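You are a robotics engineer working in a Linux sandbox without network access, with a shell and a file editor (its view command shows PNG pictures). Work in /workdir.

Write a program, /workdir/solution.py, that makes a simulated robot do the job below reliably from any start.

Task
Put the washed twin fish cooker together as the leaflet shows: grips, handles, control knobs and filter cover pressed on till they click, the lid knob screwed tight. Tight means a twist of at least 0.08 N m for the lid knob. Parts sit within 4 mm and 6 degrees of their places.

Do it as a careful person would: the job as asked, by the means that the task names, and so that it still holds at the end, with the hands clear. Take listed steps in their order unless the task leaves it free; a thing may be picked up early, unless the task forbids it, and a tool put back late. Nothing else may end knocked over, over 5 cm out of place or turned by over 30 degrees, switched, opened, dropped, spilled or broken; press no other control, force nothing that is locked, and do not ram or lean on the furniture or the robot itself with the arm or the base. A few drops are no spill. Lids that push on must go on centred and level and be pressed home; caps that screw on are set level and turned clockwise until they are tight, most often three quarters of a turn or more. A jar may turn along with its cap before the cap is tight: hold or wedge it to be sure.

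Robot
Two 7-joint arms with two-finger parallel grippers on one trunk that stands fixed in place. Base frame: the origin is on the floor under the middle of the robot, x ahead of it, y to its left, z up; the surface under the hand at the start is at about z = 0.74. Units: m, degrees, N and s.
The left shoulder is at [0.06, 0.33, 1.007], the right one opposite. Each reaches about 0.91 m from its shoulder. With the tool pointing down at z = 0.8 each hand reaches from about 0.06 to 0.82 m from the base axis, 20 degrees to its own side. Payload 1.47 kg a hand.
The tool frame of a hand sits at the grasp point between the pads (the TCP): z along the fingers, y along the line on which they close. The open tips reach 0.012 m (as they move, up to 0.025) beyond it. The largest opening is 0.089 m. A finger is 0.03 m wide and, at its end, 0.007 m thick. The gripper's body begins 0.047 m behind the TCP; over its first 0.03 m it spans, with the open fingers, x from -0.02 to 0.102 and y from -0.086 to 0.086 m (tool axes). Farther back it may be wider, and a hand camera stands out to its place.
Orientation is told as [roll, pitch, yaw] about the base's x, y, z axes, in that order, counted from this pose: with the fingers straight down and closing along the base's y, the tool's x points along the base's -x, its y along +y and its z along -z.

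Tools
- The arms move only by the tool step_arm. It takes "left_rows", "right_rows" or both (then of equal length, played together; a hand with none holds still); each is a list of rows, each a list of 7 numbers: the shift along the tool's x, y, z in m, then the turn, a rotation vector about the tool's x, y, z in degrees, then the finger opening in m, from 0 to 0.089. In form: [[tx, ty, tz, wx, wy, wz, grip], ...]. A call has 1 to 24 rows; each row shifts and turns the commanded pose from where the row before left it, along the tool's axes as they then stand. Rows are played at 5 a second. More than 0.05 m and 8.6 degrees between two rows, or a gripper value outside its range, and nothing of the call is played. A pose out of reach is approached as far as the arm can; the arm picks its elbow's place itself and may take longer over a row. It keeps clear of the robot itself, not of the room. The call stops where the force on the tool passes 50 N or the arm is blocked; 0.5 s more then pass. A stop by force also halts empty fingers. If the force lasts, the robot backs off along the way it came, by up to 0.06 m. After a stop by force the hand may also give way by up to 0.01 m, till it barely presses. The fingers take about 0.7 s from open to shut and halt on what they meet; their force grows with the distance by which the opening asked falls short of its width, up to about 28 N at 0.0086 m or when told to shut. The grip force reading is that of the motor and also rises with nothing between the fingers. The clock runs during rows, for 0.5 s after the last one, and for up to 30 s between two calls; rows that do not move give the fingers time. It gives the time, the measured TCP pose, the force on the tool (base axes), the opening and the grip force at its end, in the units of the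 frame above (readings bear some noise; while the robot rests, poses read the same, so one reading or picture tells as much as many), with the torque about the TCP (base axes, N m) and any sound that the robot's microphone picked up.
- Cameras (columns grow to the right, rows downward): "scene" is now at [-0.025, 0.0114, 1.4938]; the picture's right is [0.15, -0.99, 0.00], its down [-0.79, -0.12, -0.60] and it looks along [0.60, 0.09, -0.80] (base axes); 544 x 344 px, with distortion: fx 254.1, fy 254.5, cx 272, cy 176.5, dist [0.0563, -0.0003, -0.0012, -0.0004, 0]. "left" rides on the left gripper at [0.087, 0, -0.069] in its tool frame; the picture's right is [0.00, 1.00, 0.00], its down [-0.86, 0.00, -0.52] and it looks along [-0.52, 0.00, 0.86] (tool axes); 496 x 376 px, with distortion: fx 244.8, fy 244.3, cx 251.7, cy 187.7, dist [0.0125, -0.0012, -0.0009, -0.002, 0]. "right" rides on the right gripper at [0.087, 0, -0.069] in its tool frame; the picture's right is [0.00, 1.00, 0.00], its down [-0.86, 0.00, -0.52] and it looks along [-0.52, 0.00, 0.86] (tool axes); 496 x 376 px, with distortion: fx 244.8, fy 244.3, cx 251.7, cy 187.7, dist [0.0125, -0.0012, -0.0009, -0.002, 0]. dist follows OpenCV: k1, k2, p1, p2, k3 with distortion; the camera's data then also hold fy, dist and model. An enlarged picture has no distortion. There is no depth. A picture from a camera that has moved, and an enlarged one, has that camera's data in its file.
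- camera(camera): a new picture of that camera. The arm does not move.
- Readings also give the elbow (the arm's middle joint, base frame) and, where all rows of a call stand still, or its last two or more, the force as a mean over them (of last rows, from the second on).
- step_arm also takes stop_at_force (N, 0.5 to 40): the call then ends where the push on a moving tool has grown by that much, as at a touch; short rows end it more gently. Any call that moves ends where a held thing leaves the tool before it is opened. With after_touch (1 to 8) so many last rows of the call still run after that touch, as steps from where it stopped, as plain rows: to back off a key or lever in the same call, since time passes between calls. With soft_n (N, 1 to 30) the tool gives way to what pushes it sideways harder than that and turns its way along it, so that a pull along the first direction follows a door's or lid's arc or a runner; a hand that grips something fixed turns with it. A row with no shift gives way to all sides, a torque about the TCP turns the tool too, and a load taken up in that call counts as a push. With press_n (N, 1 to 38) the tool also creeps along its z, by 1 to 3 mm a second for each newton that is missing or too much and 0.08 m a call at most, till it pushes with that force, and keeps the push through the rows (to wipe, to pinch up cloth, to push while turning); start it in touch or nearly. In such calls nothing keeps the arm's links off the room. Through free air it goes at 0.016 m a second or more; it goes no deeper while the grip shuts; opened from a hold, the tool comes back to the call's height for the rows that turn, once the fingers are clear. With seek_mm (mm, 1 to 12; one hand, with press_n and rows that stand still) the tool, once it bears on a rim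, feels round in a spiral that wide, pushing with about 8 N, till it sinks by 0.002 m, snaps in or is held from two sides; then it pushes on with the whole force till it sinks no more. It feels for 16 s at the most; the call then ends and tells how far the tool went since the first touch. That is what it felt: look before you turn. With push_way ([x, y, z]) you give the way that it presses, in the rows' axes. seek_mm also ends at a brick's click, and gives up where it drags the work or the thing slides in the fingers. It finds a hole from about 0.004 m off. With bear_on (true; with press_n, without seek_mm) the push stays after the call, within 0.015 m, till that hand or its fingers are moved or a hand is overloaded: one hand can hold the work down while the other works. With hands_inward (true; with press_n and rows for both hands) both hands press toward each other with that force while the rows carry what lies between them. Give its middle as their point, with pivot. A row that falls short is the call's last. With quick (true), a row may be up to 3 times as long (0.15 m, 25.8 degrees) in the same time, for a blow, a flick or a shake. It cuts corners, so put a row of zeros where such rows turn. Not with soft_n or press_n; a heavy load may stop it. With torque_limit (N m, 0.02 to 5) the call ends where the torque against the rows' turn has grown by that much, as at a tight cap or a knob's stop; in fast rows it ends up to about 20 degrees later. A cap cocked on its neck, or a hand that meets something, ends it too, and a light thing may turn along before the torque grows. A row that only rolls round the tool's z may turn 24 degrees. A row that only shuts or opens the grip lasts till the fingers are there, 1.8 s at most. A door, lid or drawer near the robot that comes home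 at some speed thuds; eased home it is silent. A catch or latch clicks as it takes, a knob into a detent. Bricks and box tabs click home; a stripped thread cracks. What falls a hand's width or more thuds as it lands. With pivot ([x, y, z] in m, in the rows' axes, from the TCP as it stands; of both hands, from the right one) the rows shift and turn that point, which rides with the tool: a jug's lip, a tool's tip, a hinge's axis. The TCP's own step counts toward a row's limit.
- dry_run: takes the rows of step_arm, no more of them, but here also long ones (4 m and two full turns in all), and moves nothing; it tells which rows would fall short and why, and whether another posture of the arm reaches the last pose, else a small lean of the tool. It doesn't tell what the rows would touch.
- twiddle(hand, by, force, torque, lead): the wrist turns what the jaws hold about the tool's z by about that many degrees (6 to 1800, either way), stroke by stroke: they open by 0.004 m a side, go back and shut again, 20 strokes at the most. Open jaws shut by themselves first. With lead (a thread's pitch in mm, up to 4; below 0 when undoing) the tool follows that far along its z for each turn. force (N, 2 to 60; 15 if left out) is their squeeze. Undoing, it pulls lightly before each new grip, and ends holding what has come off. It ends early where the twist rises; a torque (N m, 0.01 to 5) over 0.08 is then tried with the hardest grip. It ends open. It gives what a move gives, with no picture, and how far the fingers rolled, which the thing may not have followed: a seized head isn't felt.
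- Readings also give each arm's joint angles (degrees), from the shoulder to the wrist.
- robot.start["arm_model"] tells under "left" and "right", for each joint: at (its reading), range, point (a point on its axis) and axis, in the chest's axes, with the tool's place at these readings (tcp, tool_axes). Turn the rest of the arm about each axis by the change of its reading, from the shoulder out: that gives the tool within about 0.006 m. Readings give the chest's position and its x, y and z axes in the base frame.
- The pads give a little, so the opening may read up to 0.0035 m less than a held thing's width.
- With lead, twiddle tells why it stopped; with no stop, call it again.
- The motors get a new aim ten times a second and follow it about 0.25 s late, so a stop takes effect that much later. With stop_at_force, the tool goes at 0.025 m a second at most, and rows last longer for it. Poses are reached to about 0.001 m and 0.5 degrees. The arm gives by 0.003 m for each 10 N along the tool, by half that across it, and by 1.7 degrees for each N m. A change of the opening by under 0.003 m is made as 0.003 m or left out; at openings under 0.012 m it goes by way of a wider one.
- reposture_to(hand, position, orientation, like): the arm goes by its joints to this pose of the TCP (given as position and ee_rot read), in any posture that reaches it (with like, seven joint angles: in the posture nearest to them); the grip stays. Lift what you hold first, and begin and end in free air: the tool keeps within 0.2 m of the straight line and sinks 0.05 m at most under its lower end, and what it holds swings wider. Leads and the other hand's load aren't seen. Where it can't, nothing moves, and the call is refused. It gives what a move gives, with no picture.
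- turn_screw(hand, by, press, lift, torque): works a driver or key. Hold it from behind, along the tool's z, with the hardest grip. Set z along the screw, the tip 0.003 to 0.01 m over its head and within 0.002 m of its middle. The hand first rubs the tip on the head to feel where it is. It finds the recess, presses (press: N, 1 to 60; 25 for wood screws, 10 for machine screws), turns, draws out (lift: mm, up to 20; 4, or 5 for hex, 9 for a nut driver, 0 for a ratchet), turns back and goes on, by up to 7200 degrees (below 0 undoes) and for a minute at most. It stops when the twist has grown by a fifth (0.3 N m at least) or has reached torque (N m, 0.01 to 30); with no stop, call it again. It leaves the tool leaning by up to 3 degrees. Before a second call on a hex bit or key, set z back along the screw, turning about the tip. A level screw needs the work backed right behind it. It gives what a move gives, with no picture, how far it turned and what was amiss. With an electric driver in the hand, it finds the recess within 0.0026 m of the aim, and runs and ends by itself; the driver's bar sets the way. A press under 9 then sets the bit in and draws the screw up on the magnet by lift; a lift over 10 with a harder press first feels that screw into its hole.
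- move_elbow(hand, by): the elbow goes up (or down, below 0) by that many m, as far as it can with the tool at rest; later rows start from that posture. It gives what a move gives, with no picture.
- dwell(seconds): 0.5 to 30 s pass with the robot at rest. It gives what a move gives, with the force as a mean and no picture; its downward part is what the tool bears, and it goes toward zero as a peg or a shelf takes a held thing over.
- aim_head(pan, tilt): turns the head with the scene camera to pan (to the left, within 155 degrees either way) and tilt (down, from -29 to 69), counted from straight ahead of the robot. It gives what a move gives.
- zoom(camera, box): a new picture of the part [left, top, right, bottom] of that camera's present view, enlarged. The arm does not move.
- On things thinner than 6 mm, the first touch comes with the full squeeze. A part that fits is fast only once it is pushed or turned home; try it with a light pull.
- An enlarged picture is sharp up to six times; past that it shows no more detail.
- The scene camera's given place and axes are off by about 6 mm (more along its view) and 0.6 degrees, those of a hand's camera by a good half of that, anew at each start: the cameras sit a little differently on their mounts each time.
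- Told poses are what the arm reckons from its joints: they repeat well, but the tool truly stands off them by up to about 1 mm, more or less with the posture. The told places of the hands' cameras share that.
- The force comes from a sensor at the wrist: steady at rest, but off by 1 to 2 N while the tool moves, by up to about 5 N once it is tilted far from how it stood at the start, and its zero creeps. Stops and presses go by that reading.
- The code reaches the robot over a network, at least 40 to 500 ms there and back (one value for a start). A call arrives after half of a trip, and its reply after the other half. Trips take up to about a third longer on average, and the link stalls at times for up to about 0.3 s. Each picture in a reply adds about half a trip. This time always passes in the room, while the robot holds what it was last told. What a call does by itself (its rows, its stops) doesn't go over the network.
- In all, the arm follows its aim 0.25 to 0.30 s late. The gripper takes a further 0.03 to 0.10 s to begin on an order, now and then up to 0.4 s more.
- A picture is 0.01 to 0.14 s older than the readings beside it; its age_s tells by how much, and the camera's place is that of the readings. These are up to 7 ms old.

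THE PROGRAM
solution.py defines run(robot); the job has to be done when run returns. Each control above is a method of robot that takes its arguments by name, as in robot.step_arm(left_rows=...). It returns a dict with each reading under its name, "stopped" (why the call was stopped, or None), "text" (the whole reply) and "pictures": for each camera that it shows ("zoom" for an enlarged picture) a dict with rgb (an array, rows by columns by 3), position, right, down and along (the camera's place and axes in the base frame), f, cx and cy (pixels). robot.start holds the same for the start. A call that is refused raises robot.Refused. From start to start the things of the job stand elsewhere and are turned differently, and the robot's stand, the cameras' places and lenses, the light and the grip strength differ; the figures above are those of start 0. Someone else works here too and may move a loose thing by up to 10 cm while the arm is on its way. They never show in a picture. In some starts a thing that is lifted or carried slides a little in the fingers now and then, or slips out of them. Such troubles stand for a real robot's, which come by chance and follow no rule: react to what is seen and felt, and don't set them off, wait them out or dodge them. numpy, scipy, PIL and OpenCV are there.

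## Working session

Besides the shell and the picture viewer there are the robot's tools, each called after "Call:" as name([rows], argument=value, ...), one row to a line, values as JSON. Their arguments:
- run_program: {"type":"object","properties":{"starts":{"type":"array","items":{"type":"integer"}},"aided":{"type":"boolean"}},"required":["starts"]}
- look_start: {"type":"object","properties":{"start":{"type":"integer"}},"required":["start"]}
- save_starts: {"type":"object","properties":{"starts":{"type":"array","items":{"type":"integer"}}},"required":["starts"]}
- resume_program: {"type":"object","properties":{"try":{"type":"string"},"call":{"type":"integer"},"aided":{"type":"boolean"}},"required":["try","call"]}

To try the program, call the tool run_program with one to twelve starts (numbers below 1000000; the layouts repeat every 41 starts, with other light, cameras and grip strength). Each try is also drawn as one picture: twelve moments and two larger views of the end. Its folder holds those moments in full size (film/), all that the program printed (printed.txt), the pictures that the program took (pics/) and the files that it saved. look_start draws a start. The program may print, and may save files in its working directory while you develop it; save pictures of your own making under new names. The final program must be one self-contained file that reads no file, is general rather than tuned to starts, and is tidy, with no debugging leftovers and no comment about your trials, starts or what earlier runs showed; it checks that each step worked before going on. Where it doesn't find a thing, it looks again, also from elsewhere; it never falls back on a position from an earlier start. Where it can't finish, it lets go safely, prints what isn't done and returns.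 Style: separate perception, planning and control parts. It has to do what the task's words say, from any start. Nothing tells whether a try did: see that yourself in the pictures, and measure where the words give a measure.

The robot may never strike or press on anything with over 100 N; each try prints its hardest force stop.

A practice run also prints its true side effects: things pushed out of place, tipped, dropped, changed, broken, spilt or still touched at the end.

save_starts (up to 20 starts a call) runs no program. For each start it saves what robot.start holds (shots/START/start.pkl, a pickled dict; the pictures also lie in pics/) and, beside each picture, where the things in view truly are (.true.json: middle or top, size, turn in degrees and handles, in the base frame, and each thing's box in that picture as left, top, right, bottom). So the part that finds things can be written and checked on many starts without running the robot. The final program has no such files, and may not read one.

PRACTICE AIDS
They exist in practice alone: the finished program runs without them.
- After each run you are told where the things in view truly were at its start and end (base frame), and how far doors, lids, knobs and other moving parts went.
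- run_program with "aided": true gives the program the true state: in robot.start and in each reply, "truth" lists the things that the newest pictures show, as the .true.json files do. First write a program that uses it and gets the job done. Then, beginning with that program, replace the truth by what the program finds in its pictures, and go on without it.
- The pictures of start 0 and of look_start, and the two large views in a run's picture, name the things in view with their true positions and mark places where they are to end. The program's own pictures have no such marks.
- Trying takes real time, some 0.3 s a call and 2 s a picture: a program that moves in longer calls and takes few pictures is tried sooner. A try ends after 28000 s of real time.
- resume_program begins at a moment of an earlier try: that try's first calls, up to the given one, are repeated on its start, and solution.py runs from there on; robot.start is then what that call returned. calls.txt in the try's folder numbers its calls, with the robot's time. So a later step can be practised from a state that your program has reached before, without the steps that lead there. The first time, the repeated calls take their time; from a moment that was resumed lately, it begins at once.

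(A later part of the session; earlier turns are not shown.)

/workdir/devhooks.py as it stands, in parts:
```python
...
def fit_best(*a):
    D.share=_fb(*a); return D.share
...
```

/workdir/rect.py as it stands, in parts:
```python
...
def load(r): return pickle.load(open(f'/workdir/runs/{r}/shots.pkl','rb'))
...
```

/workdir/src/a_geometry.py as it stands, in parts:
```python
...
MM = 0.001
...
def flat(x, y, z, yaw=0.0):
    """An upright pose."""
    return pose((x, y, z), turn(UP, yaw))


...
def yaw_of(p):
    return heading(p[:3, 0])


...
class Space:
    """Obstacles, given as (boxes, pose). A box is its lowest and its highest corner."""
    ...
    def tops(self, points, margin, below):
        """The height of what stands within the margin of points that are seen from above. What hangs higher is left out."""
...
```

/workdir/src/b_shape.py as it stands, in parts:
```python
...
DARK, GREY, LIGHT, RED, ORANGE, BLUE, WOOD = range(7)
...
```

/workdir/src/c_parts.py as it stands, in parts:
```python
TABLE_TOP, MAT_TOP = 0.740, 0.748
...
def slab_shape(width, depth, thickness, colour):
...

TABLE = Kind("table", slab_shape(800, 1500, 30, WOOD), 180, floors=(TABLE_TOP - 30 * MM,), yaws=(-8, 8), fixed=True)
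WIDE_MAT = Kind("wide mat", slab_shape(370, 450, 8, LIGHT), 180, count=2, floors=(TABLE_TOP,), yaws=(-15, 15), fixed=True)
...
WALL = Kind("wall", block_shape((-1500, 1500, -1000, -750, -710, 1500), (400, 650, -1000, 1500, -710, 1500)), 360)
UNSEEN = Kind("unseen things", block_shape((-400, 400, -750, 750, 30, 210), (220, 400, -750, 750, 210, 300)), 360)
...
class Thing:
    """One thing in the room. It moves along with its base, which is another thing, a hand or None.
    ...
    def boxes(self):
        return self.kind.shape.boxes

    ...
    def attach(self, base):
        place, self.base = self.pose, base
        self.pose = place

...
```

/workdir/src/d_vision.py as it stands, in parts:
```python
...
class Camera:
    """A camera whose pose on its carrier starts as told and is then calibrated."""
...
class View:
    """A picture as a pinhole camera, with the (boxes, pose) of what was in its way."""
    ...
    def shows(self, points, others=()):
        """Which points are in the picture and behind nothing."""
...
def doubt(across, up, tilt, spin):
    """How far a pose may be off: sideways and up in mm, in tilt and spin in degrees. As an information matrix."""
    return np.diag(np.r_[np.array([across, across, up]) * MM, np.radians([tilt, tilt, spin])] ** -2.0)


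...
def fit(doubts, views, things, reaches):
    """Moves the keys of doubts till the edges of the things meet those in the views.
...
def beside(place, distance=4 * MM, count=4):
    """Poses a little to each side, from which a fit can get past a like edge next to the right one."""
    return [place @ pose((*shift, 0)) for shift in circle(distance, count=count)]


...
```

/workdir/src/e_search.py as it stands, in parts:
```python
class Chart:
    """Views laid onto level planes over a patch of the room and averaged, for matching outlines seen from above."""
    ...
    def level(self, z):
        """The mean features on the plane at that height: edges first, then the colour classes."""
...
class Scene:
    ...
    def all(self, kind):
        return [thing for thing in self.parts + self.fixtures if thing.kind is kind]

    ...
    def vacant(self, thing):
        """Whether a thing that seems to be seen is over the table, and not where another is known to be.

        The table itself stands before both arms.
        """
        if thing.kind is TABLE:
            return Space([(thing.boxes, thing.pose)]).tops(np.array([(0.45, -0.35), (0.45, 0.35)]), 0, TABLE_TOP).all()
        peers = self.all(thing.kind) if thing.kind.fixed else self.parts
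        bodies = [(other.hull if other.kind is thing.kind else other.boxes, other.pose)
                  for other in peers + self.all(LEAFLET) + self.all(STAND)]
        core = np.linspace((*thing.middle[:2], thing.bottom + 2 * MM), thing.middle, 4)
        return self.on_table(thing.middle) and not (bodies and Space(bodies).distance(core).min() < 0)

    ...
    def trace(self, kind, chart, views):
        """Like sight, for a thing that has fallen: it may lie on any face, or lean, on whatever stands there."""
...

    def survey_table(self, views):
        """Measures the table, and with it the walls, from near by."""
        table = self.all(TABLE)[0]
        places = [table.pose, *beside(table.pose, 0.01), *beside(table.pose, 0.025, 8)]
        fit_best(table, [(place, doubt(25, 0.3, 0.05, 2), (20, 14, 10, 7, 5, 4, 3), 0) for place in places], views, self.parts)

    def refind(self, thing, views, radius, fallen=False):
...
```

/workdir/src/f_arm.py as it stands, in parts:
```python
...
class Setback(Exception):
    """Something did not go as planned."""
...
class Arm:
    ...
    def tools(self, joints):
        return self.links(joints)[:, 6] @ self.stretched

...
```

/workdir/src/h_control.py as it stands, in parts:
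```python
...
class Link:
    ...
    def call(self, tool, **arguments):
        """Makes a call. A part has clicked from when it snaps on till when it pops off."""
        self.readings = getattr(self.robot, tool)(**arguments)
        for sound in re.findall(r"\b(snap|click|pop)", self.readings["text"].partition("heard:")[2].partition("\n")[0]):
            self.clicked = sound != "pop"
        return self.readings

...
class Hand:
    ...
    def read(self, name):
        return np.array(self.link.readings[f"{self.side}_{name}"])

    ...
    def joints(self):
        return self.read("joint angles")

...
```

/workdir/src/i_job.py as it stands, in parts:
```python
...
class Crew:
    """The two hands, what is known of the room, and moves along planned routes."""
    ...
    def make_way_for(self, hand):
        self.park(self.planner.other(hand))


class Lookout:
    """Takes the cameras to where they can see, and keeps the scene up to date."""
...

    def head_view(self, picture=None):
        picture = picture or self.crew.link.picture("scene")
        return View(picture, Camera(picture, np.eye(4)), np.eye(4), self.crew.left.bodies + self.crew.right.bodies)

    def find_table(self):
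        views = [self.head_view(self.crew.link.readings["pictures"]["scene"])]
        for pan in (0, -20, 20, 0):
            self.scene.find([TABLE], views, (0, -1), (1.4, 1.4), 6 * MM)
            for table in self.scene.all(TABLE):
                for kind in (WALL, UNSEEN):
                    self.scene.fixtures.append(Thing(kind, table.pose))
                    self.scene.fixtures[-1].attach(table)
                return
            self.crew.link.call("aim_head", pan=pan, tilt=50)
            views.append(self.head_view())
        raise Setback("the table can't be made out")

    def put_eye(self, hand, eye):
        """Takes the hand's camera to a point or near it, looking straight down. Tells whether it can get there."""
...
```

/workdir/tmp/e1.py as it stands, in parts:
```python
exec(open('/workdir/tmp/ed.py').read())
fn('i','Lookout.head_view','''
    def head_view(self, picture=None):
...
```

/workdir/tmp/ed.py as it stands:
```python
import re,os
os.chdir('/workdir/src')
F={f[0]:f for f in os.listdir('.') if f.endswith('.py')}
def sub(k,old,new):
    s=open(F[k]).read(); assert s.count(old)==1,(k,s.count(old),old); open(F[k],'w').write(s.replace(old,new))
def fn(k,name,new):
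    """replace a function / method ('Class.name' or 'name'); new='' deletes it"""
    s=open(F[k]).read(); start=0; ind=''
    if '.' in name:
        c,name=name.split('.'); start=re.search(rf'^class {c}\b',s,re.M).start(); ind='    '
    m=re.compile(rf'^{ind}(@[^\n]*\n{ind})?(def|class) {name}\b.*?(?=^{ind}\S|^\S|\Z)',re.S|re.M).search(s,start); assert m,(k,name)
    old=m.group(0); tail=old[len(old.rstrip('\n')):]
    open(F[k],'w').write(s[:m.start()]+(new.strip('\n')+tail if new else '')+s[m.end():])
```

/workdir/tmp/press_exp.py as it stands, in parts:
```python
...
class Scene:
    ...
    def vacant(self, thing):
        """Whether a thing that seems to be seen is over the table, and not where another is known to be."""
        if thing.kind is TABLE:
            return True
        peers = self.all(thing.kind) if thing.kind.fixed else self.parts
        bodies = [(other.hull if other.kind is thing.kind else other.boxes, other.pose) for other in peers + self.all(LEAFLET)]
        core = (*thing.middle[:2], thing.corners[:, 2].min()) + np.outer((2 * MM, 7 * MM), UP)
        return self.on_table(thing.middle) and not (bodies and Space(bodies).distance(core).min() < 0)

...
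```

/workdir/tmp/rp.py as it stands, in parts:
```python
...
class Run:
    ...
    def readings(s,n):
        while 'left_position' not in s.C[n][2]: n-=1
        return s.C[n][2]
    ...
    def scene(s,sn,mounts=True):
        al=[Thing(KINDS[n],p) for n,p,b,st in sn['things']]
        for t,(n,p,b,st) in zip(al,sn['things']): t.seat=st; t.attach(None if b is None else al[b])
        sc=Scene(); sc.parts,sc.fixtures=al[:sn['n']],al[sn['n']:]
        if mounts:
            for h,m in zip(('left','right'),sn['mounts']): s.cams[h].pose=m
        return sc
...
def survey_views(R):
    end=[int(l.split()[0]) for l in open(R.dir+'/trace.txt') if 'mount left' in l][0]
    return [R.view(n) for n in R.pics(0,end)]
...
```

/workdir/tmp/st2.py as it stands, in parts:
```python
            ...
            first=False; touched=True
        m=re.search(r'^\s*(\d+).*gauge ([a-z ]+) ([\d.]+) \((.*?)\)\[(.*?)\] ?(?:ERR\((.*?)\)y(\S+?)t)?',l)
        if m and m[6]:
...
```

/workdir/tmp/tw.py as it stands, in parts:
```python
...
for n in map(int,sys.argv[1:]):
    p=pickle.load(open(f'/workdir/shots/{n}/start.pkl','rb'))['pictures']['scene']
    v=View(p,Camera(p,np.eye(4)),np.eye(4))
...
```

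View /workdir/tmp/m.png

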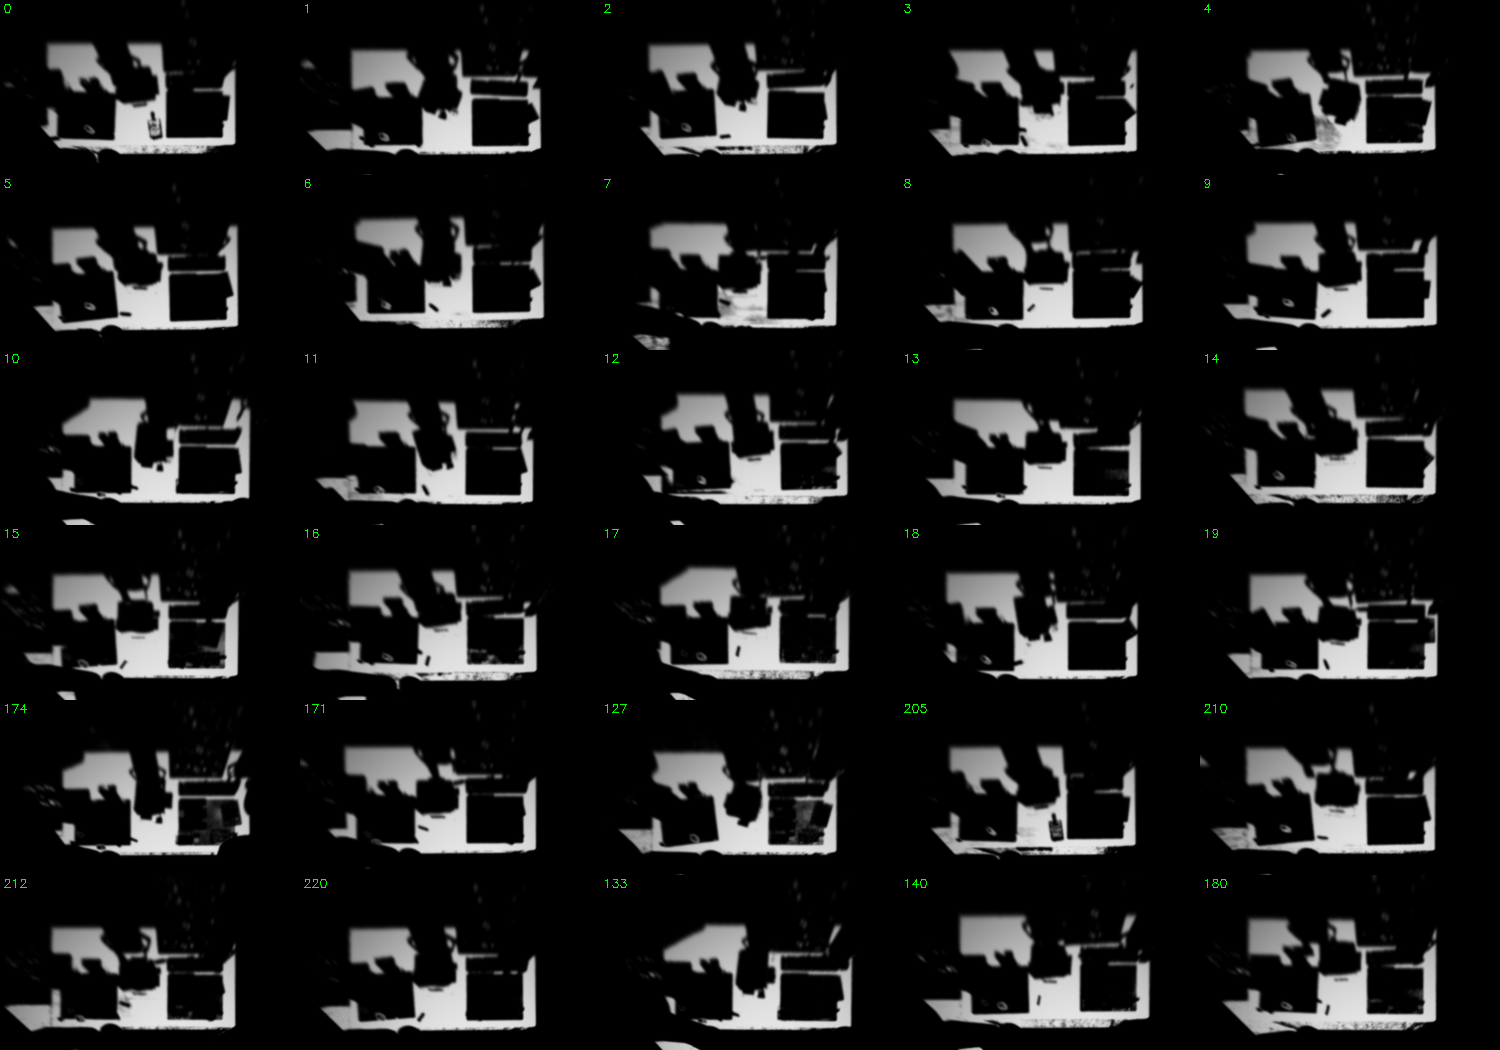

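```bash
cd /workdir/tmp; cat > e9.py <<'E'
exec(open('/workdir/tmp/ed.py').read())
fn('i','Lookout.head_view','''
    def head_view(self, picture=None):
        picture = picture or self.crew.link.picture("scene")
        return View(picture, Camera(picture, np.eye(4)), np.eye(4))
''')
fn('i','Lookout.find_table','''
    def find_table(self):
        views = [self.head_view(self.crew.link.readings["pictures"]["scene"])]
        for pan in (0, -20, 20, 0):
            if self.scene.find_table(views):
                return
            self.crew.link.call("aim_head", pan=pan, tilt=50)
            views.append(self.head_view())
        raise Setback("the table can't be made out")
''')
sub('e','''        """Whether a thing that seems to be seen is over the table, and not where another is known to be.

        The table itself stands before both arms.
        """
        if thing.kind is TABLE:
            return Space([(thing.boxes, thing.pose)]).tops(np.array([(0.45, -0.35), (0.45, 0.35)]), 0, TABLE_TOP).all()
''','''        """Whether a thing that seems to be seen is over the table, and not where another is known to be."""
''')
sub('e','''    def survey_table(self, views):
        """Measures the table, and with it the walls, from near by."""
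        table = self.all(TABLE)[0]
        places = [table.pose, *beside(table.pose, 0.01), *beside(table.pose, 0.025, 8)]
        fit_best(table, [(place, doubt(25, 0.3, 0.05, 2), (20, 14, 10, 7, 5, 4, 3), 0) for place in places], views, self.parts)
''','''    def find_table(self, views):
        """Lays the table along the far and the right border of the wood, if enough of that shows. Walls stand there."""
        chart, size = Chart(views, (0, -1), (1.4, 1.4), 6 * MM), np.ptp(TABLE.shape.boxes[0], axis=0)
        wood = chart.level(TABLE_TOP)[1 + WOOD] > 0.35
        xs, ys = (chart.low[i] + chart.cell * np.flatnonzero(wood.sum(1 - i) > 12) for i in (0, 1))
        if len(xs) * chart.cell < 0.85 * size[0] or len(ys) * chart.cell < 0.7 * size[1]:
            return False
        table = Thing(TABLE, flat(xs.max() - size[0] / 2, ys.min() + size[1] / 2, TABLE_TOP - size[2]))
        self.fixtures += [table, Thing(WALL, table.pose), Thing(UNSEEN, table.pose)]
        for fixture in self.fixtures[-2:]:
            fixture.attach(table)
        fit({table: doubt(10, 0.3, 0.05, 1)}, views, [], (14, 12, 9, 6, 4, 3))
        return True

    def survey_table(self, views):
        """Measures the table, and with it the walls, from near by."""
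        table = self.all(TABLE)[0]
        places = [table.pose, *beside(table.pose, 0.01), *beside(table.pose, 0.025, 8)]
        fit_best(table, [(place, doubt(25, 0.3, 0.05, 2), (20, 14, 10, 7, 5, 4, 3), 0) for place in places], views, self.parts)
''')
sub('c','slab_shape(800, 1500, 30, WOOD), 180, floors=(TABLE_TOP - 30 * MM,), yaws=(-8, 8), fixed=True)','slab_shape(800, 1500, 30, WOOD), 180, fixed=True)')
E
python e9.py; cat > s1.py <<'E'
"""start phase offline on saved starts"""
from rp import *
exec(open('/workdir/src/i_job.py').read())
import re
ref={}
for d in sorted(glob.glob('/workdir/runs/0[23][01389]_start*')):
    L=[l for l in open(d+'/trace.txt') if ' table 0' in l and 'sight' not in l] if glob.glob(d+'/trace.txt') else []
    if L: ref[int(d.split('start')[-1].split('_')[0])%41]=np.array(re.search(r'\((.*?)\)',L[-1])[1].split(),float)*MM
class Rb:
    Refused=KeyError
    def __init__(s,st): s.start=st
class Fake(Hand):
    pose=property(lambda s:s._p); joints=property(lambda s:s._q)
    def travel(s,legs): s._p,s._q=legs[-1].tools[-1],legs[-1].joints[-1]
for n in map(int,sys.argv[1:]):
    st=pickle.load(open(f'/workdir/shots/{n}/start.pkl','rb')); c=Crew(Rb(st)); L=Lookout(c)
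    try: L.find_table()
    except Exception as e: print(n,'NO TABLE',repr(e)); continue
    t=c.scene.all(TABLE)[0]; e=(t.pose[:2,3]-ref.get(n%41,t.pose[:3,3])[:2])/MM
    for h in c.planner.hands: h._p,h._q=h.pose,h.joints; h.__class__=Fake
    log=''
    try:
        for hand in (c.right,c.left):
            c.make_way_for(hand)
            log+=''.join('+' if L.put_eye(hand,np.array([*p,L.EYE_HEIGHT])) else '-' for p in L.EYES[hand.side])
    except Exception as ex: log+=repr(ex)
    print(f"{n}:{e[0]:.0f},{e[1]:.0f},{yaw_of(t.pose):.1f}",log if log!='+'*8 else '',end=' ',flush=True)
E
time (ls ../shots | OMP_NUM_THREADS=1 xargs -P 2 -n 45 python s1.py)
```

```text
179:23,-2,-0.4  0:-1,5,0.1  18:13,-14,-0.4  1:0,0,0.0  180:-8,-1,-0.5  10:8,-9,-0.4  181:-32,12,0.3  182:2,7,-0.3  183:-4,-6,-0.1  11:-10,19,-0.4  19:0,-12,-0.1  12:-4,6,-0.1  2:0,0,0.2  123:12,-11,0.2  205:-21,4,0.5  124:0,0,-0.2  206:0,0,0.4  125:0,0,-0.2  207:0,0,0.3  126:7,-5,-0.0  208:7,3,0.0  127:-22,-2,0.5  209:-4,-13,0.5  128:-4,5,0.1  210:6,5,-0.1  129:-13,-10,-0.3  211:-5,-13,-0.1  13:-1,11,-0.3  212:-26,6,0.0  130:12,-5,-0.4  213:8,-13,-0.5  131:8,3,0.2  214:6,-3,0.0  132:-16,-7,0.4  215:12,-3,0.0  133:-2,-24,-0.1  216:-4,-8,-0.1  134:6,-11,-0.2  217:-1,1,0.6  135:-5,13,-0.4  136:2,13,-0.1  218:4,20,-0.5  137:-9,8,-0.4  219:-21,-8,0.1  138:6,-22,0.0  220:-22,2,0.4  139:-1,-4,-0.2  221:14,-8,-0.6  14:30,-2,-0.5  222:-2,-0,0.1  140:14,-4,0.5  223:-1,12,-0.1  141:-1,5,-0.2  224:7,-0,0.3  142:11,5,0.2  3:-3,-6,-0.4  15:-1,-16,0.0  4:-1,7,0.1  16:-20,-6,-0.1  5:-16,-13,0.8  164:-11,13,0.2  6:2,-8,0.3  165:0,0,-0.8  7:9,-10,-0.6  166:0,0,-0.2  8:8,-1,0.9  167:-14,2,-0.4  9:9,-6,-0.5  168:-5,-15,0.1  169:6,-5,-0.8  17:3,-1,0.0  170:9,-10,-0.2  171:16,-0,-0.7  172:2,-21,-0.2  173:-25,7,-0.6  174:-17,-7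,0.4  175:-22,9,0.0  176:-2,8,-0.1  177:-3,-14,0.0  178:-10,8,-0.5  
real	0m17.224s
user	0m28.824s
sys	0m0.673s
```

```bash
cd /workdir; cat src/g_plan.py
```

```text
@dataclass
class Leg:
    """A stretch of a route: tool poses and postures, gone through by rows or in a swing of the joints."""
    tools: np.ndarray
    joints: np.ndarray
    swing: bool = False


class Router:
    """Finds routes for a hand with a given opening and load, which is (boxes, pose in the tool's frame)."""

    MARGIN, TIGHT, ELBOW_MARGIN, SKIM, HEADROOM = 0.014, 0.002, 0.012, 0.018, 0.03
    SWING_HEIGHT, CEILING = 1.02, 1.16
    BENDS = np.vstack([(0, 0), circle(0.15, count=8), circle(0.32, count=8), circle(0.55, count=8)])

    def __init__(self, arm, space, opening, load=None):
        self.arm, self.space, self.boxes, self.load = arm, space, gripper_boxes(opening), load
        self.pivot = apply(load[1], corners(load[0])).mean((0, 1)) if load else np.zeros(3)

    def clearance(self, tools, enough):
        result = self.space.clearance(tools, self.boxes, enough)
        return np.minimum(result, self.space.clearance(tools @ self.load[1], self.load[0], enough)) if self.load else result

    def elbow_room(self, joints):
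        return self.space.distance(self.arm.balls(joints)).min(1) - Arm.BALL

    def footing(self, joints):
        """The room that is left if the elbow strays: where the upper arm stands upright, rows may take it either way."""
        room = self.space.distance(self.arm.balls(joints)[:, :4]).min(1) - Arm.BALL
        return (room - 0.12 * ramp(np.abs(joints[..., 1]), 16, 8)).min()

    def _passable(self, joints, start):
        """Whether the arm keeps its limits and its distance, or at least gets no nearer to anything than it is."""
        room = min(self.ELBOW_MARGIN, self.elbow_room(start)[0] - 2 * MM)
        return (self.arm.allows(joints) | ~self.arm.allows(start)).all() and self.elbow_room(joints).min() >= room

    def _glide(self, joints, tools, margin):
        if self.clearance(tools, max(margin, 0) + MM).min() < margin:
            return None
        postures = self.arm.track(joints, tools)
        arrives = gap(self.arm.tools(postures[-1])[0], tools[-1])[0] < 3 * MM
        safe = self._passable(postures, joints) and self.footing(postures) >= min(0, self.footing(joints) - 0.01)
        return Leg(tools, postures) if arrives and safe else None

    def _chain(self, joints, stretches):
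        legs = []
        for tools, margin in stretches:
            leg = self._glide(legs[-1].joints[-1] if legs else joints, tools, margin)
            if leg is None:
                return None
            legs.append(leg)
        return legs

    def _margin_at(self, tool):
        return min(self.clearance(tool, self.MARGIN)[0] - 0.5 * MM, self.TIGHT)

    def reachable(self, tools, *ends):
        spare = min(0.012, *self.arm.solve(np.array(ends))[1]) - 1e-4
        return self.arm.within_reach(tools, self.pivot, spare)

    def straight(self, joints, start, goal):
        tools = np.array([*self.reachable(between(start, goal), start, goal)[:-1], goal])
        return self._chain(joints, [(tools, min(self._margin_at(start), self._margin_at(goal)))])

    def _lift(self, start, goal, height, inset=0.0):
        """The tops over start and goal, and the stretches up from the one and down to the other.

        An inset moves the tops toward the robot's middle, away from the wall.
        """
        tops, ways = [], []
        for end in (start, goal):
            rise = max(height - end[2, 3], 0)
            knee = raised(end, min(rise, 0.07))
            tops.append(shifted(raised(end, rise), (0, -np.sign(end[1, 3]) * inset * (rise > 0.1), 0)))
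            ways.append(np.array([end, *self.reachable([*between(end, knee), *between(knee, tops[-1])], start, goal)]))
        return tops, (ways[0][1:], self._margin_at(start)), (ways[1][::-1], self._margin_at(goal))

    def by_rows(self, joints, start, goal):
        """Up, across as low as it is safe, and down."""
        for height in np.arange(min(max(start[2, 3] + 0.02, goal[2, 3]), self.CEILING - MM), self.CEILING, 0.015):
            tops, up, down = self._lift(start, goal, height)
            across = self.reachable(self.arm.arc(*tops), start, goal)
            if self.clearance(across, self.MARGIN).min() >= self.MARGIN:
                return self._chain(joints, [up, (across, self.TIGHT), down])
        return None

    def _courses(self, start, goal):
        """Bent ways across, first those that keep the load over the bare table and away from its edges."""
        tools = np.array([start, *self.arm.arc(start, goal, 40)])
        share = np.linspace(0, 1, len(tools))[:, None]
        shifts = np.array([3 * share * (1 - share) * ((1 - share) * a + share * b)
                           for a, b in itertools.product(self.BENDS, repeat=2)])
        points = (tools @ np.r_[self.pivot, 1])[:, :2] + shifts
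        reach = np.linalg.norm(tools[:, :2, 3] + shifts - self.arm.shoulder[:2], axis=-1)
        below, about_it = (self.space.tops(points, margin, self.SWING_HEIGHT) - MAT_TOP for margin in (0.025, 0.1))
        risks = (1 + 8 * ramp(below, 0, 0.08) + 3 * ramp(about_it, 0.05, 0.15)
                 + 20 * (self.space.tops(points, -0.05, TABLE_TOP) < TABLE_TOP - 0.01)
                 + 20 * (ramp(reach, 0.68, 0.76) + ramp(reach, 0.26, 0.19)))
        costs = ((risks[:, 1:] + risks[:, :-1]) * np.linalg.norm(np.diff(points, axis=1), axis=-1)).sum(1)
        for best in np.argsort(costs)[[0, 1, 3, 7, 15, 31]]:
            yield np.array([shifted(tool, (*shift, 0)) for tool, shift in zip(tools, shifts[best])])

    def _lowered(self, tools):
        """The poses as low as one can pass through them in turn, over their first and last one.

        A long load may sag in the fingers, so it gets headroom over tall things.
        """
        heights, lowest = np.arange(TABLE_TOP, self.CEILING, 0.005), []
        for tool in tools:
            column = np.array([raised(tool, height - tool[2, 3]) for height in heights])
            lowest.append(np.where(self.clearance(column, self.SKIM) < self.SKIM, self.CEILING, heights).min())
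            hang = tool[2, 3] - apply(tool @ self.load[1], corners(self.load[0]))[..., 2].min()
            lowest[-1] += self.HEADROOM * (np.ptp(self.load[0]) > 0.1) * ramp(lowest[-1] - hang - TABLE_TOP, 0.04, 0.11)
        lowest[0], lowest[-1] = max(lowest[0], tools[0, 2, 3] + 0.01), max(lowest[-1], tools[-1, 2, 3] + 0.02)
        along = np.r_[0, np.cumsum(np.linalg.norm(np.diff(tools[:, :2, 3], axis=0), axis=1))]
        heights = (lowest - 1.5 * np.maximum(np.abs(along - along[:, None]) - 0.015, 0)).max(1)
        return np.array([raised(tool, height - tool[2, 3]) for tool, height in zip(tools, heights)])

    def skimming(self, joints, start, goal):
        """A route on which the load would take least harm from a fall, or None."""
        for course in self._courses(start, goal) if np.linalg.norm((start - goal)[:2, 3]) > 0.06 else ():
            across = self._lowered(course)
            up, down = self._lift(start, goal, across[0, 2, 3])[1], self._lift(start, goal, across[-1, 2, 3])[2]
            legs = self._chain(joints, [up, (self.reachable(across, start, goal), self.MARGIN / 2), down])
            if legs:
                return legs
        return None

    def _swing(self, start, goal):
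        joints = np.linspace(start, goal, int(np.abs(goal - start).max() / 4) + 2)
        tools = self.arm.tools(joints)
        gaps = self.clearance(tools, 2 * self.MARGIN)
        least = max(min(gaps[0], gaps[-1]) - 3 * MM, min(self.TIGHT, gaps[0] - MM))
        clear = gaps.min() >= least and self._passable(joints, start)
        return Leg(tools, joints, True) if clear else None

    def by_swing(self, joints, start, goal):
        """Up, over by the joints, which sets the posture anew, and down."""
        for rise, inset in ((0, 0), (0, 0.12), (0.07, 0)):
            _, up, down = self._lift(start, goal, self.SWING_HEIGHT + rise, inset)
            first = self._chain(joints, [up])
            if first is None:
                continue
            risen = first[0].joints[-1]
            for swivel in self.arm.swivels:
                posture = self.arm.solve(down[0][0], swivel)[0][0]
                last = self.arm.allows(posture) and self.footing(posture) >= 0 and self._chain(posture, [down])
                if not last:
                    continue
                vias = [np.r_[via[:6], (risen[6] + posture[6]) / 2] for via in self.arm.vias]
                for stops in [[risen, posture]] + [[risen, via, posture] for via in vias]:
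                    swings = [self._swing(a, b) for a, b in itertools.pairwise(stops)]
                    if all(swings):
                        swings[-1].tools[-1] = down[0][0]
                        return first + swings + last
        return None

    def route(self, joints, start, goal):
        """The legs from start to goal, or None. The last leg comes down from above the goal."""
        distance, angle = gap(start, goal)
        sideways = np.linalg.norm((start - goal)[:2, 3])
        ways = [self.by_rows, self.by_swing] if self.load or distance < 0.1 else [self.by_swing, self.by_rows]
        if angle < 45 and sideways < 0.01 + 0.8 * abs(start[2, 3] - goal[2, 3]) and sideways < 0.08:
            ways.insert(0, self.straight)
        return next(filter(None, (way(joints, start, goal) for way in ways)), None)

    def detour(self, joints, start, goal):
        """A route that begins with a step out of a tight place, and if need be with a swing from there, or None."""
        ways = [-start[:3, 2], UP, *(np.r_[way, rise] for rise in (0.4, 0) for way in circle(1, count=8))]
        steps = (self._chain(joints, [(between(start, shifted(start, distance * unit(way)), 0.01), self._margin_at(start))])
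                 for distance, way in itertools.product((0.03, 0.08), ways))
        steps = list(filter(None, steps))
        swings = (step + [self._swing(step[0].joints[-1], via)] for step in steps for via in self.arm.vias)
        for first in filter(all, itertools.chain(steps, swings)):
            rest = self.route(first[-1].joints[-1], first[-1].tools[-1], goal)
            if rest:
                return first + rest
        return None


@dataclass(eq=False)
class Grasp:
    """The tool's pose in a thing's frame. Askew pads don't lie flat on its faces."""
    hold: np.ndarray
    width: float
    cost: float
    pinch: Pinch
    askew: bool

    @property
    def seated(self):
        """The hold when the thing is in its seat."""
        return rolled_holds(self)[-1] if self.pinch.slant else self.hold


@functools.cache
def grasps_of(kind):
    """All the ways to take a kind of thing by its pinches."""
    result, itself = [], Space([(kind.shape.boxes, np.eye(4))])
    for pinch in kind.pinches:
        frame = flat(*np.array(pinch.centre) * MM, pinch.yaw) @ pose(rotation=turn((1, 0, 0), pinch.slant + pinch.roll))
        xs, zs = np.meshgrid(np.linspace(-0.45, 0.45, 7) * pinch.length, np.linspace(-0.48, 0.48, 20) * pinch.height)
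        pitches = (0,) if pinch.slant else (-5, 5, *range(-180, 180, 10))
        for roll in (0,) if pinch.slant or pinch.length < 10 else (0, -12, 12):
            width = (pinch.width + pinch.height * np.sin(np.radians(abs(roll)))) * MM
            found = []
            for pitch, flip in itertools.product(pitches, (0, 180)):
                sine, cosine = np.sin(np.radians(pitch)), np.cos(np.radians(pitch))
                aside, ahead = xs * cosine - zs * sine, -xs * sine - zs * cosine
                tool = frame @ pose(rotation=turn((0, 1, 0), pitch) @ turn((1, 0, 0), roll) @ turn(UP, flip)) @ DOWN
                for bite in [7] if pinch.slant else np.arange(-12, max(ahead.max() + 2, 7), 2):
                    covered = ((np.abs(aside) < 15) & (ahead < bite)).mean()
                    if covered > max(0.25, 4 / pinch.height):
                        cost = 3 * (1 - covered) + 1.5 * bool(roll) + 0.02 * np.linalg.norm(
                            np.subtract(pinch.centre, kind.pinches[0].centre)[:2]) * (not pinch.slant)
                        found.append(Grasp(tool @ pose((0, 0, bite * MM - tip_reach(width))), width, cost, pinch, bool(roll)))
            gaps = itself.clearance([grasp.hold for grasp in found], gripper_boxes(width + 4 * MM), 2 * MM)
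            result += [grasp for grasp, room in zip(found, gaps) if room > 1.2 * MM or pinch.slant]
    return result


def takes_beside(kind, grasp):
    """The grasps from the top that leave room for a given one and can stand the thing on the table, the best first."""
    giving, result = Space([(gripper_boxes(grasp.width + play), grasp.hold) for play in (0, 0.012)]), []
    takes = [take for take in grasps_of(kind) if take.hold[2, 2] < -0.999 and take.width < 0.076
             and take.hold[2, 3] - tip_reach(take.width) > 1.5 * MM]
    for width in {take.width for take in takes}:
        group = [take for take in takes if take.width == width]
        gaps = [giving.clearance([take.hold for take in group], gripper_boxes(width + play), 4 * MM) for play in (0, 0.012)]
        result += itertools.compress(group, np.min(gaps, 0) > 2.5 * MM)
    return sorted(result, key=lambda take: take.cost)


def about_flange(grasp, angle):
    """A turn about the edge of the flange that a slanted pinch holds, which lowers the far side."""
    side = np.sign(grasp.pinch.centre[1])
    return about(np.array([0, side * 103, 98]) * MM, turn((1, 0, 0), side * angle))


def rolled_holds(grasp):
    """The holds that the tool passes through as it rolls a slanted pinch upright."""
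    return np.array([about_flange(grasp, angle) @ grasp.hold for angle in np.linspace(0, abs(grasp.pinch.slant), 6)])


@dataclass
class Transfer:
    """A plan to take a thing with a hand and to set it down in a place, or to pass it to the other hand."""
    hand: object
    grasp: Grasp
    opening: float
    place: np.ndarray
    final: bool = False
    taken_by: Grasp = None


class Planner:
    """Chooses hands, grasps and places from what is known of the scene."""

    HOVER = 0.045
    BERTH = np.array([[-0.015], [0.015]])
    TRUNK = np.array([[(-0.2, -0.3, 0), (0.01, 0.3, 0.98)], [(-0.3, -0.06, 0.98), (-0.17, 0.06, 1.45)],
                      [(-0.2, -0.08, 1.45), (0, 0.08, 1.6)]])

    def __init__(self, scene, hands):
        self.scene, self.hands = scene, hands

    def other(self, hand):
        return self.hands[self.hands[0] is hand]

    def bodies(self, hand, without=None, parked=True):
        """What is in a hand's way, with the other arm parked or as it is. The helping hand gives the cooker a berth."""
        shunned = [] if hand is self.hands[0] else self.scene.all(HOUSING)
        result = [(thing.boxes + self.BERTH * bool(thing.borne_by(shunned)), thing.pose)
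                  for thing in self.scene.parts + self.scene.fixtures if not thing.borne_by([without])]
        result += [(np.array([[(-0.06, -0.06, -0.4), (0.06, 0.06, 0.07)]]), pose(each.arm.shoulder)) for each in self.hands]
        other = self.other(hand)
        joints = other.arm.solve(other.home)[0] if parked else other.joints
        return result + [(self.TRUNK, np.eye(4)), *other.arm.bodies(joints, other.width)]

    def router(self, hand):
        load = hand.load and (hand.load.boxes, hand.load.offset)
        return Router(hand.arm, Space(self.bodies(hand, hand.load, False)), hand.width, load)

    def rate(self, hand, thing, place, grasps, rise=0.01, holds=None):
        """What each grasp costs with the thing in a place (inf if it won't do), and the best opening for it."""
        tools = place @ np.reshape([grasp.hold for grasp in grasps] if holds is None else holds, (-1, 4, 4))
        costs, openings = np.full(len(grasps), np.inf), np.zeros(len(grasps))
        tilts = np.degrees(np.arccos(np.clip(-tools[:, 2, 2], -1, 1)))
        usable = np.flatnonzero(tilts < 76)
        if not len(usable):
            return costs, openings
        lifted = tools[usable].copy()
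        lifted[:, 2, 3] += rise
        joints, slacks = hand.arm.solve(lifted)
        costs[usable] = np.where(hand.arm.allows(joints) & (slacks > 3 * MM), (tilts[usable] / 30) ** 2
                                 + ramp(slacks, 0.02, 0) + 1.5 * ramp(np.abs(joints[:, 6]), 120, 167), np.inf)
        bodies = self.bodies(hand, thing)
        around, with_thing = Space(bodies), Space(bodies + [(thing.boxes, place)])
        widths = np.array([grasp.width for grasp in grasps])
        for width in set(widths):
            group = np.flatnonzero(np.isfinite(costs) & (widths == width))
            if len(group):
                shut = around.clearance(tools[group], gripper_boxes(width), 3 * MM)
                costs[group] += np.where(shut > 1.2 * MM, ramp(shut, 3 * MM, 0) * 2, np.inf)
            group = group[np.isfinite(costs[group])]
            if len(group):
                choices = np.unique(np.minimum(width + np.array([5, 8, 13, 22]) * MM, WIDEST))
                way_in = tools[group, None] @ np.array([pose((0, 0, -back)) for back in (0, 0.02, *[self.HOVER] * 3)])
                way_in[..., 2, 3] += (0, 0, 0, 0.035, 0.08)
                gaps = np.array([with_thing.clearance(way_in, gripper_boxes(opening), 6 * MM).reshape(-1, 5).min(1)
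                                 for opening in choices])
                best = (np.minimum(gaps, 3 * MM) + 0.3 * gaps + 0.01 * choices[:, None]).argmax(0)
                room, openings[group] = gaps[best, np.arange(len(group))], choices[best]
                costs[group] += np.where(room > 1.2 * MM, ramp(room, 3 * MM, 0) * 2
                                         + ramp(openings[group] - width, 13 * MM, 3 * MM), np.inf)
        usable = np.flatnonzero(np.isfinite(costs))
        if len(usable):
            postures = [hand.arm.solve(tools[usable] @ pose((0, 0, -back)))[0] for back in (0, self.HOVER)]
            room = np.min([around.distance(hand.arm.balls(joints)).min(1) for joints in postures], 0) - Arm.BALL
            costs[usable] += np.where(room > Router.ELBOW_MARGIN, ramp(room, 0.04, 0), np.inf)
        return costs, openings

    def picks(self, hand, thing, grasps):
        """The grasps that can take the thing where it lies, as (cost, grasp, opening), the best first."""
        costs, openings = self.rate(hand, thing, thing.pose, grasps)
        costs = costs + [grasp.cost + thing.failures(grasp) for grasp in grasps]
        return [(costs[i], grasps[i], openings[i]) for i in np.argsort(costs) if np.isfinite(costs[i])]

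    def seatings(self, thing, step, seat):
        """The ways in which the assembling hand can set the thing on its seat, as (cost, grasp, place)."""
        grasps = [grasp for grasp in grasps_of(thing.kind) if not grasp.askew
                  and np.allclose(np.abs(grasp.pinch.centre), np.abs(thing.kind.pinches[0].centre))
                  and (step.joint != SCREWS or grasp.hold[2, 2] < -0.999)]
        holds = [grasp.seated for grasp in grasps]
        hand, result = self.hands[0], []
        for yaw in np.arange(0, 360, max(thing.kind.period, 60)):
            place = raised(seat, step.drop * MM) @ flat(0, 0, 0, yaw)
            costs = self.rate(hand, thing, place, grasps, step.hover, holds)[0]
            if thing.kind is POT:
                costs += self.rate(hand, thing, raised(place, step.hover), grasps, 0.07)[0] / 4
            result += [(cost, grasp, place) for cost, grasp in zip(costs, grasps) if np.isfinite(cost)]
        return sorted(result, key=lambda way: way[0] + way[1].cost)

    def regrip(self, things):
        """The best way for the assembling hand to grip one of the mounted things, as (thing, hold, opening), or None."""
        ways = []
        for thing in things:
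            grasps = [grasp for grasp in grasps_of(thing.kind) if not grasp.askew]
            costs, openings = self.rate(self.hands[0], thing, thing.pose, grasps, holds=[grasp.seated for grasp in grasps])
            costs += [grasp.cost for grasp in grasps]
            best = costs.argmin()
            ways.append((costs[best], thing, grasps[best].seated, min(openings[best], grasps[best].width + 0.012)))
        cost, *way = min(ways, key=lambda way: way[0])
        return way if np.isfinite(cost) else None

    def can_carry(self, hand, thing, grasp, place):
        """Whether there are routes to the thing and, with it, on to the place."""
        space, start = Space(self.bodies(hand, thing)), thing.pose @ grasp.hold
        router = Router(hand.arm, space, grasp.width, (thing.boxes, inverse(grasp.hold)))
        if thing.base is hand:
            return router.route(hand.joints, start, place @ grasp.hold)
        hover = start @ pose((0, 0, -self.HOVER))
        legs = Router(hand.arm, Space(self.bodies(hand)), min(grasp.width + 0.022, WIDEST)).route(
            hand.arm.solve(hand.home)[0][0], hand.home, hover)
        return legs and router.route(hand.arm.track(legs[-1].joints[-1], between(hover, start))[-1], start, place @ grasp.hold)

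    def direct(self, thing, step, seatings, choosy):
        """A transfer by the assembling hand from where the thing lies to its seat. A choosy one shuns awkward grasps."""
        hand, limit = self.hands[0], 1.5 * seatings[0][0] + seatings[0][1].cost + (3 if choosy else np.inf)
        picks = {grasp: (cost, opening) for cost, grasp, opening in self.picks(hand, thing, list({way[1]: 0 for way in seatings}))}
        ways = [(picks[grasp][0] + 1.5 * cost, grasp, place) for cost, grasp, place in seatings if grasp in picks]
        for cost, grasp, place in sorted(ways, key=lambda way: way[0])[:12]:
            if cost < limit and self.can_carry(hand, thing, grasp, raised(place, step.hover)):
                return Transfer(hand, grasp, picks[grasp][1], place, final=True)
        return None

    def spots(self, hand, thing, rest):
        """Free places on the table within the reach of this hand and the assembling one, the best first."""
        reaches = [self.hands[0].arm.shoulder[:2], hand.arm.shoulder[:2]]
        grid = [point for point in itertools.product(np.arange(0.2, 0.76, 0.025), np.arange(-0.4, 0.9, 0.025))
                if all(0.26 < np.linalg.norm(point - shoulder) < 0.7 for shoulder in reaches)]
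        places = np.array([flat(x, y, MAT_TOP, 0) for x, y in grid])[:, None] @ np.array(
            [flat(0, 0, 0, yaw) for yaw in range(0, 360, 30)])
        points = apply(rest, corners(thing.boxes).reshape(-1, 3))
        places, outline = places.reshape(-1, 4, 4), np.array([[points.min(0), points.max(0)]])
        standing = Space([(other.boxes, other.pose) for other in self.scene.parts + self.scene.fixtures
                          if not other.borne_by([thing]) and other.corners[:, 2].max() > MAT_TOP + 4 * MM])
        room = standing.clearance(places, outline, 0.05)
        feet = corners(outline)[0] @ places[:, :3, :3].transpose(0, 2, 1) + places[:, None, :3, 3]
        free = (room > 0.012) & self.scene.on_table(feet, 0.015).all(1)
        places, room = places[free], room[free]
        if not len(places):
            return places
        depths = self.scene.mat_depths(np.linspace(feet[free, ::2], feet[free, ::2][:, (1, 3, 0, 2)], 6))
        even = (depths.min((0, 2)) > 0.01) | (depths.max((0, 2)) < -0.01)
        places[:, 2, 3] = np.where(depths.max((0, 2)) > 0, MAT_TOP, TABLE_TOP)
        places = places @ rest
        costs = (3 * np.linalg.norm(places[:, :2, 3] - thing.middle[:2], axis=1) + 2 * ramp(room, 0.05, 0.01)
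                 + ~even * 0.15 / np.ptp(outline[..., :2]) - 0.08 * (places[:, :3, :3] * thing.pose[:3, :3]).sum((1, 2))
                 + sum(2 * ramp(np.linalg.norm(places[:, :2, 3] - shoulder, axis=1), 0.58, 0.7) for shoulder in reaches))
        return places[np.argsort(costs)]

    def staging(self, hand, thing, picks, rest, onward, leads_on=lambda: True):
        """A transfer that lays the thing down in the given rest where the assembling hand has an onward grasp."""
        picks = [pick for pick in picks if (rest @ pick[1].hold)[2, 2] < -0.3][:80]
        grasps, tries = [pick[1] for pick in picks], 0
        for place in self.spots(hand, thing, rest)[:500] if picks else ():
            costs = self.rate(hand, thing, place, grasps)[0] + [pick[0] for pick in picks]
            if not np.isfinite(costs.min()) or self.rate(self.hands[0], thing, place, onward)[0].min() > 2.5:
                continue
            _, grasp, opening = picks[costs.argmin()]
            if self.can_carry(hand, thing, grasp, raised(place, 0.02)):
                with thing.supposed_at(place):
                    if leads_on():
                        return Transfer(hand, grasp, opening, place)
            tries += 1
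            if tries > 25:
                break
        return None

    def standing(self, hand, thing, picks, step, seatings):
        """A transfer that stands the thing upright where the assembling hand can take it to its seat."""
        return self.staging(hand, thing, picks, np.eye(4), list({way[1]: 0 for way in seatings})[:30],
                            lambda: self.direct(thing, step, seatings, True))

    def shifting(self, hand, thing, picks):
        """A transfer that lays a leaning or toppled thing down as it is, where it can be taken from its top."""
        rest = pose(-UP * (corners(thing.boxes) @ thing.pose[2, :3]).min(), thing.pose[:3, :3])
        onward = [grasp for grasp in grasps_of(thing.kind) if grasp.hold[2, 2] < -0.75 and (rest @ grasp.hold)[2, 2] < -0.7]
        return self.staging(hand, thing, picks, rest, onward) if onward and tilt_of(rest) > 5 else None

    def passing(self, giver, thing, picks):
        """A transfer that holds an overturned thing out to the other hand, which takes it from its top."""
        taker = self.other(giver)
        across = unit(taker.arm.shoulder - giver.arm.shoulder)
        meeting = (giver.arm.shoulder + taker.arm.shoulder) / 2 + (0.42, 0, 0.07)
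        pairs = [(cost + take.cost, grasp, opening, take) for cost, grasp, opening in picks[:200]
                 for take in takes_beside(thing.kind, grasp)[:3]]
        for _, grasp, opening, take in sorted(pairs, key=lambda pair: pair[0])[:40]:
            line = unit(grasp.hold[:3, 2] - take.hold[:3, 2])
            for spin in range(0, 360, 30):
                place = pose(meeting, turn(across, spin) @ Rotation.align_vectors([across], [line])[0].as_matrix())
                if all(self.can_pose(hand, thing, place @ hold @ pose((0, 0, -back)))
                       for hand, hold in ((giver, grasp.hold), (taker, take.hold)) for back in (0, 0.1)):
                    if self.can_carry(giver, thing, grasp, place):
                        return Transfer(giver, grasp, opening, place, taken_by=take)
        return None

    def can_pose(self, hand, thing, tool):
        joints, slack = hand.arm.solve(tool)
        router = Router(hand.arm, Space(self.bodies(hand, thing)), WIDEST)
        return (slack[0] > 0.02 and hand.arm.allows(joints)[0] and abs(joints[0, 6]) < 130
                and router.clearance(tool, 0.03)[0] > 0.025 and router.elbow_room(joints)[0] > 0.025)

    def transfer(self, thing, step, seat, choosy):
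        """The next transfer that brings the thing to its seat, or nearer to it."""
        seatings = self.seatings(thing, step, seat)
        if not seatings:
            raise Setback(f"the seat of the {thing.kind.name} is out of reach")
        choosy = choosy and not thing.kind.stand
        plan = None if choosy and tilt_of(thing.pose) > 5 else self.direct(thing, step, seatings, choosy)
        if plan:
            return plan
        options = [(hand, picks) for hand in self.hands if (picks := self.picks(hand, thing, grasps_of(thing.kind)))]
        options.sort(key=lambda option: option[1][0][0])
        for hand, picks in options:
            plan = plan or self.standing(hand, thing, picks, step, seatings)
        plan = plan or self.direct(thing, step, seatings, False)
        for way, (hand, picks) in itertools.product((self.shifting, self.passing), options):
            plan = plan or way(hand, thing, picks)
        if plan is None:
            raise Setback(f"no hand can take the {thing.kind.name} where it lies")
        return plan
```

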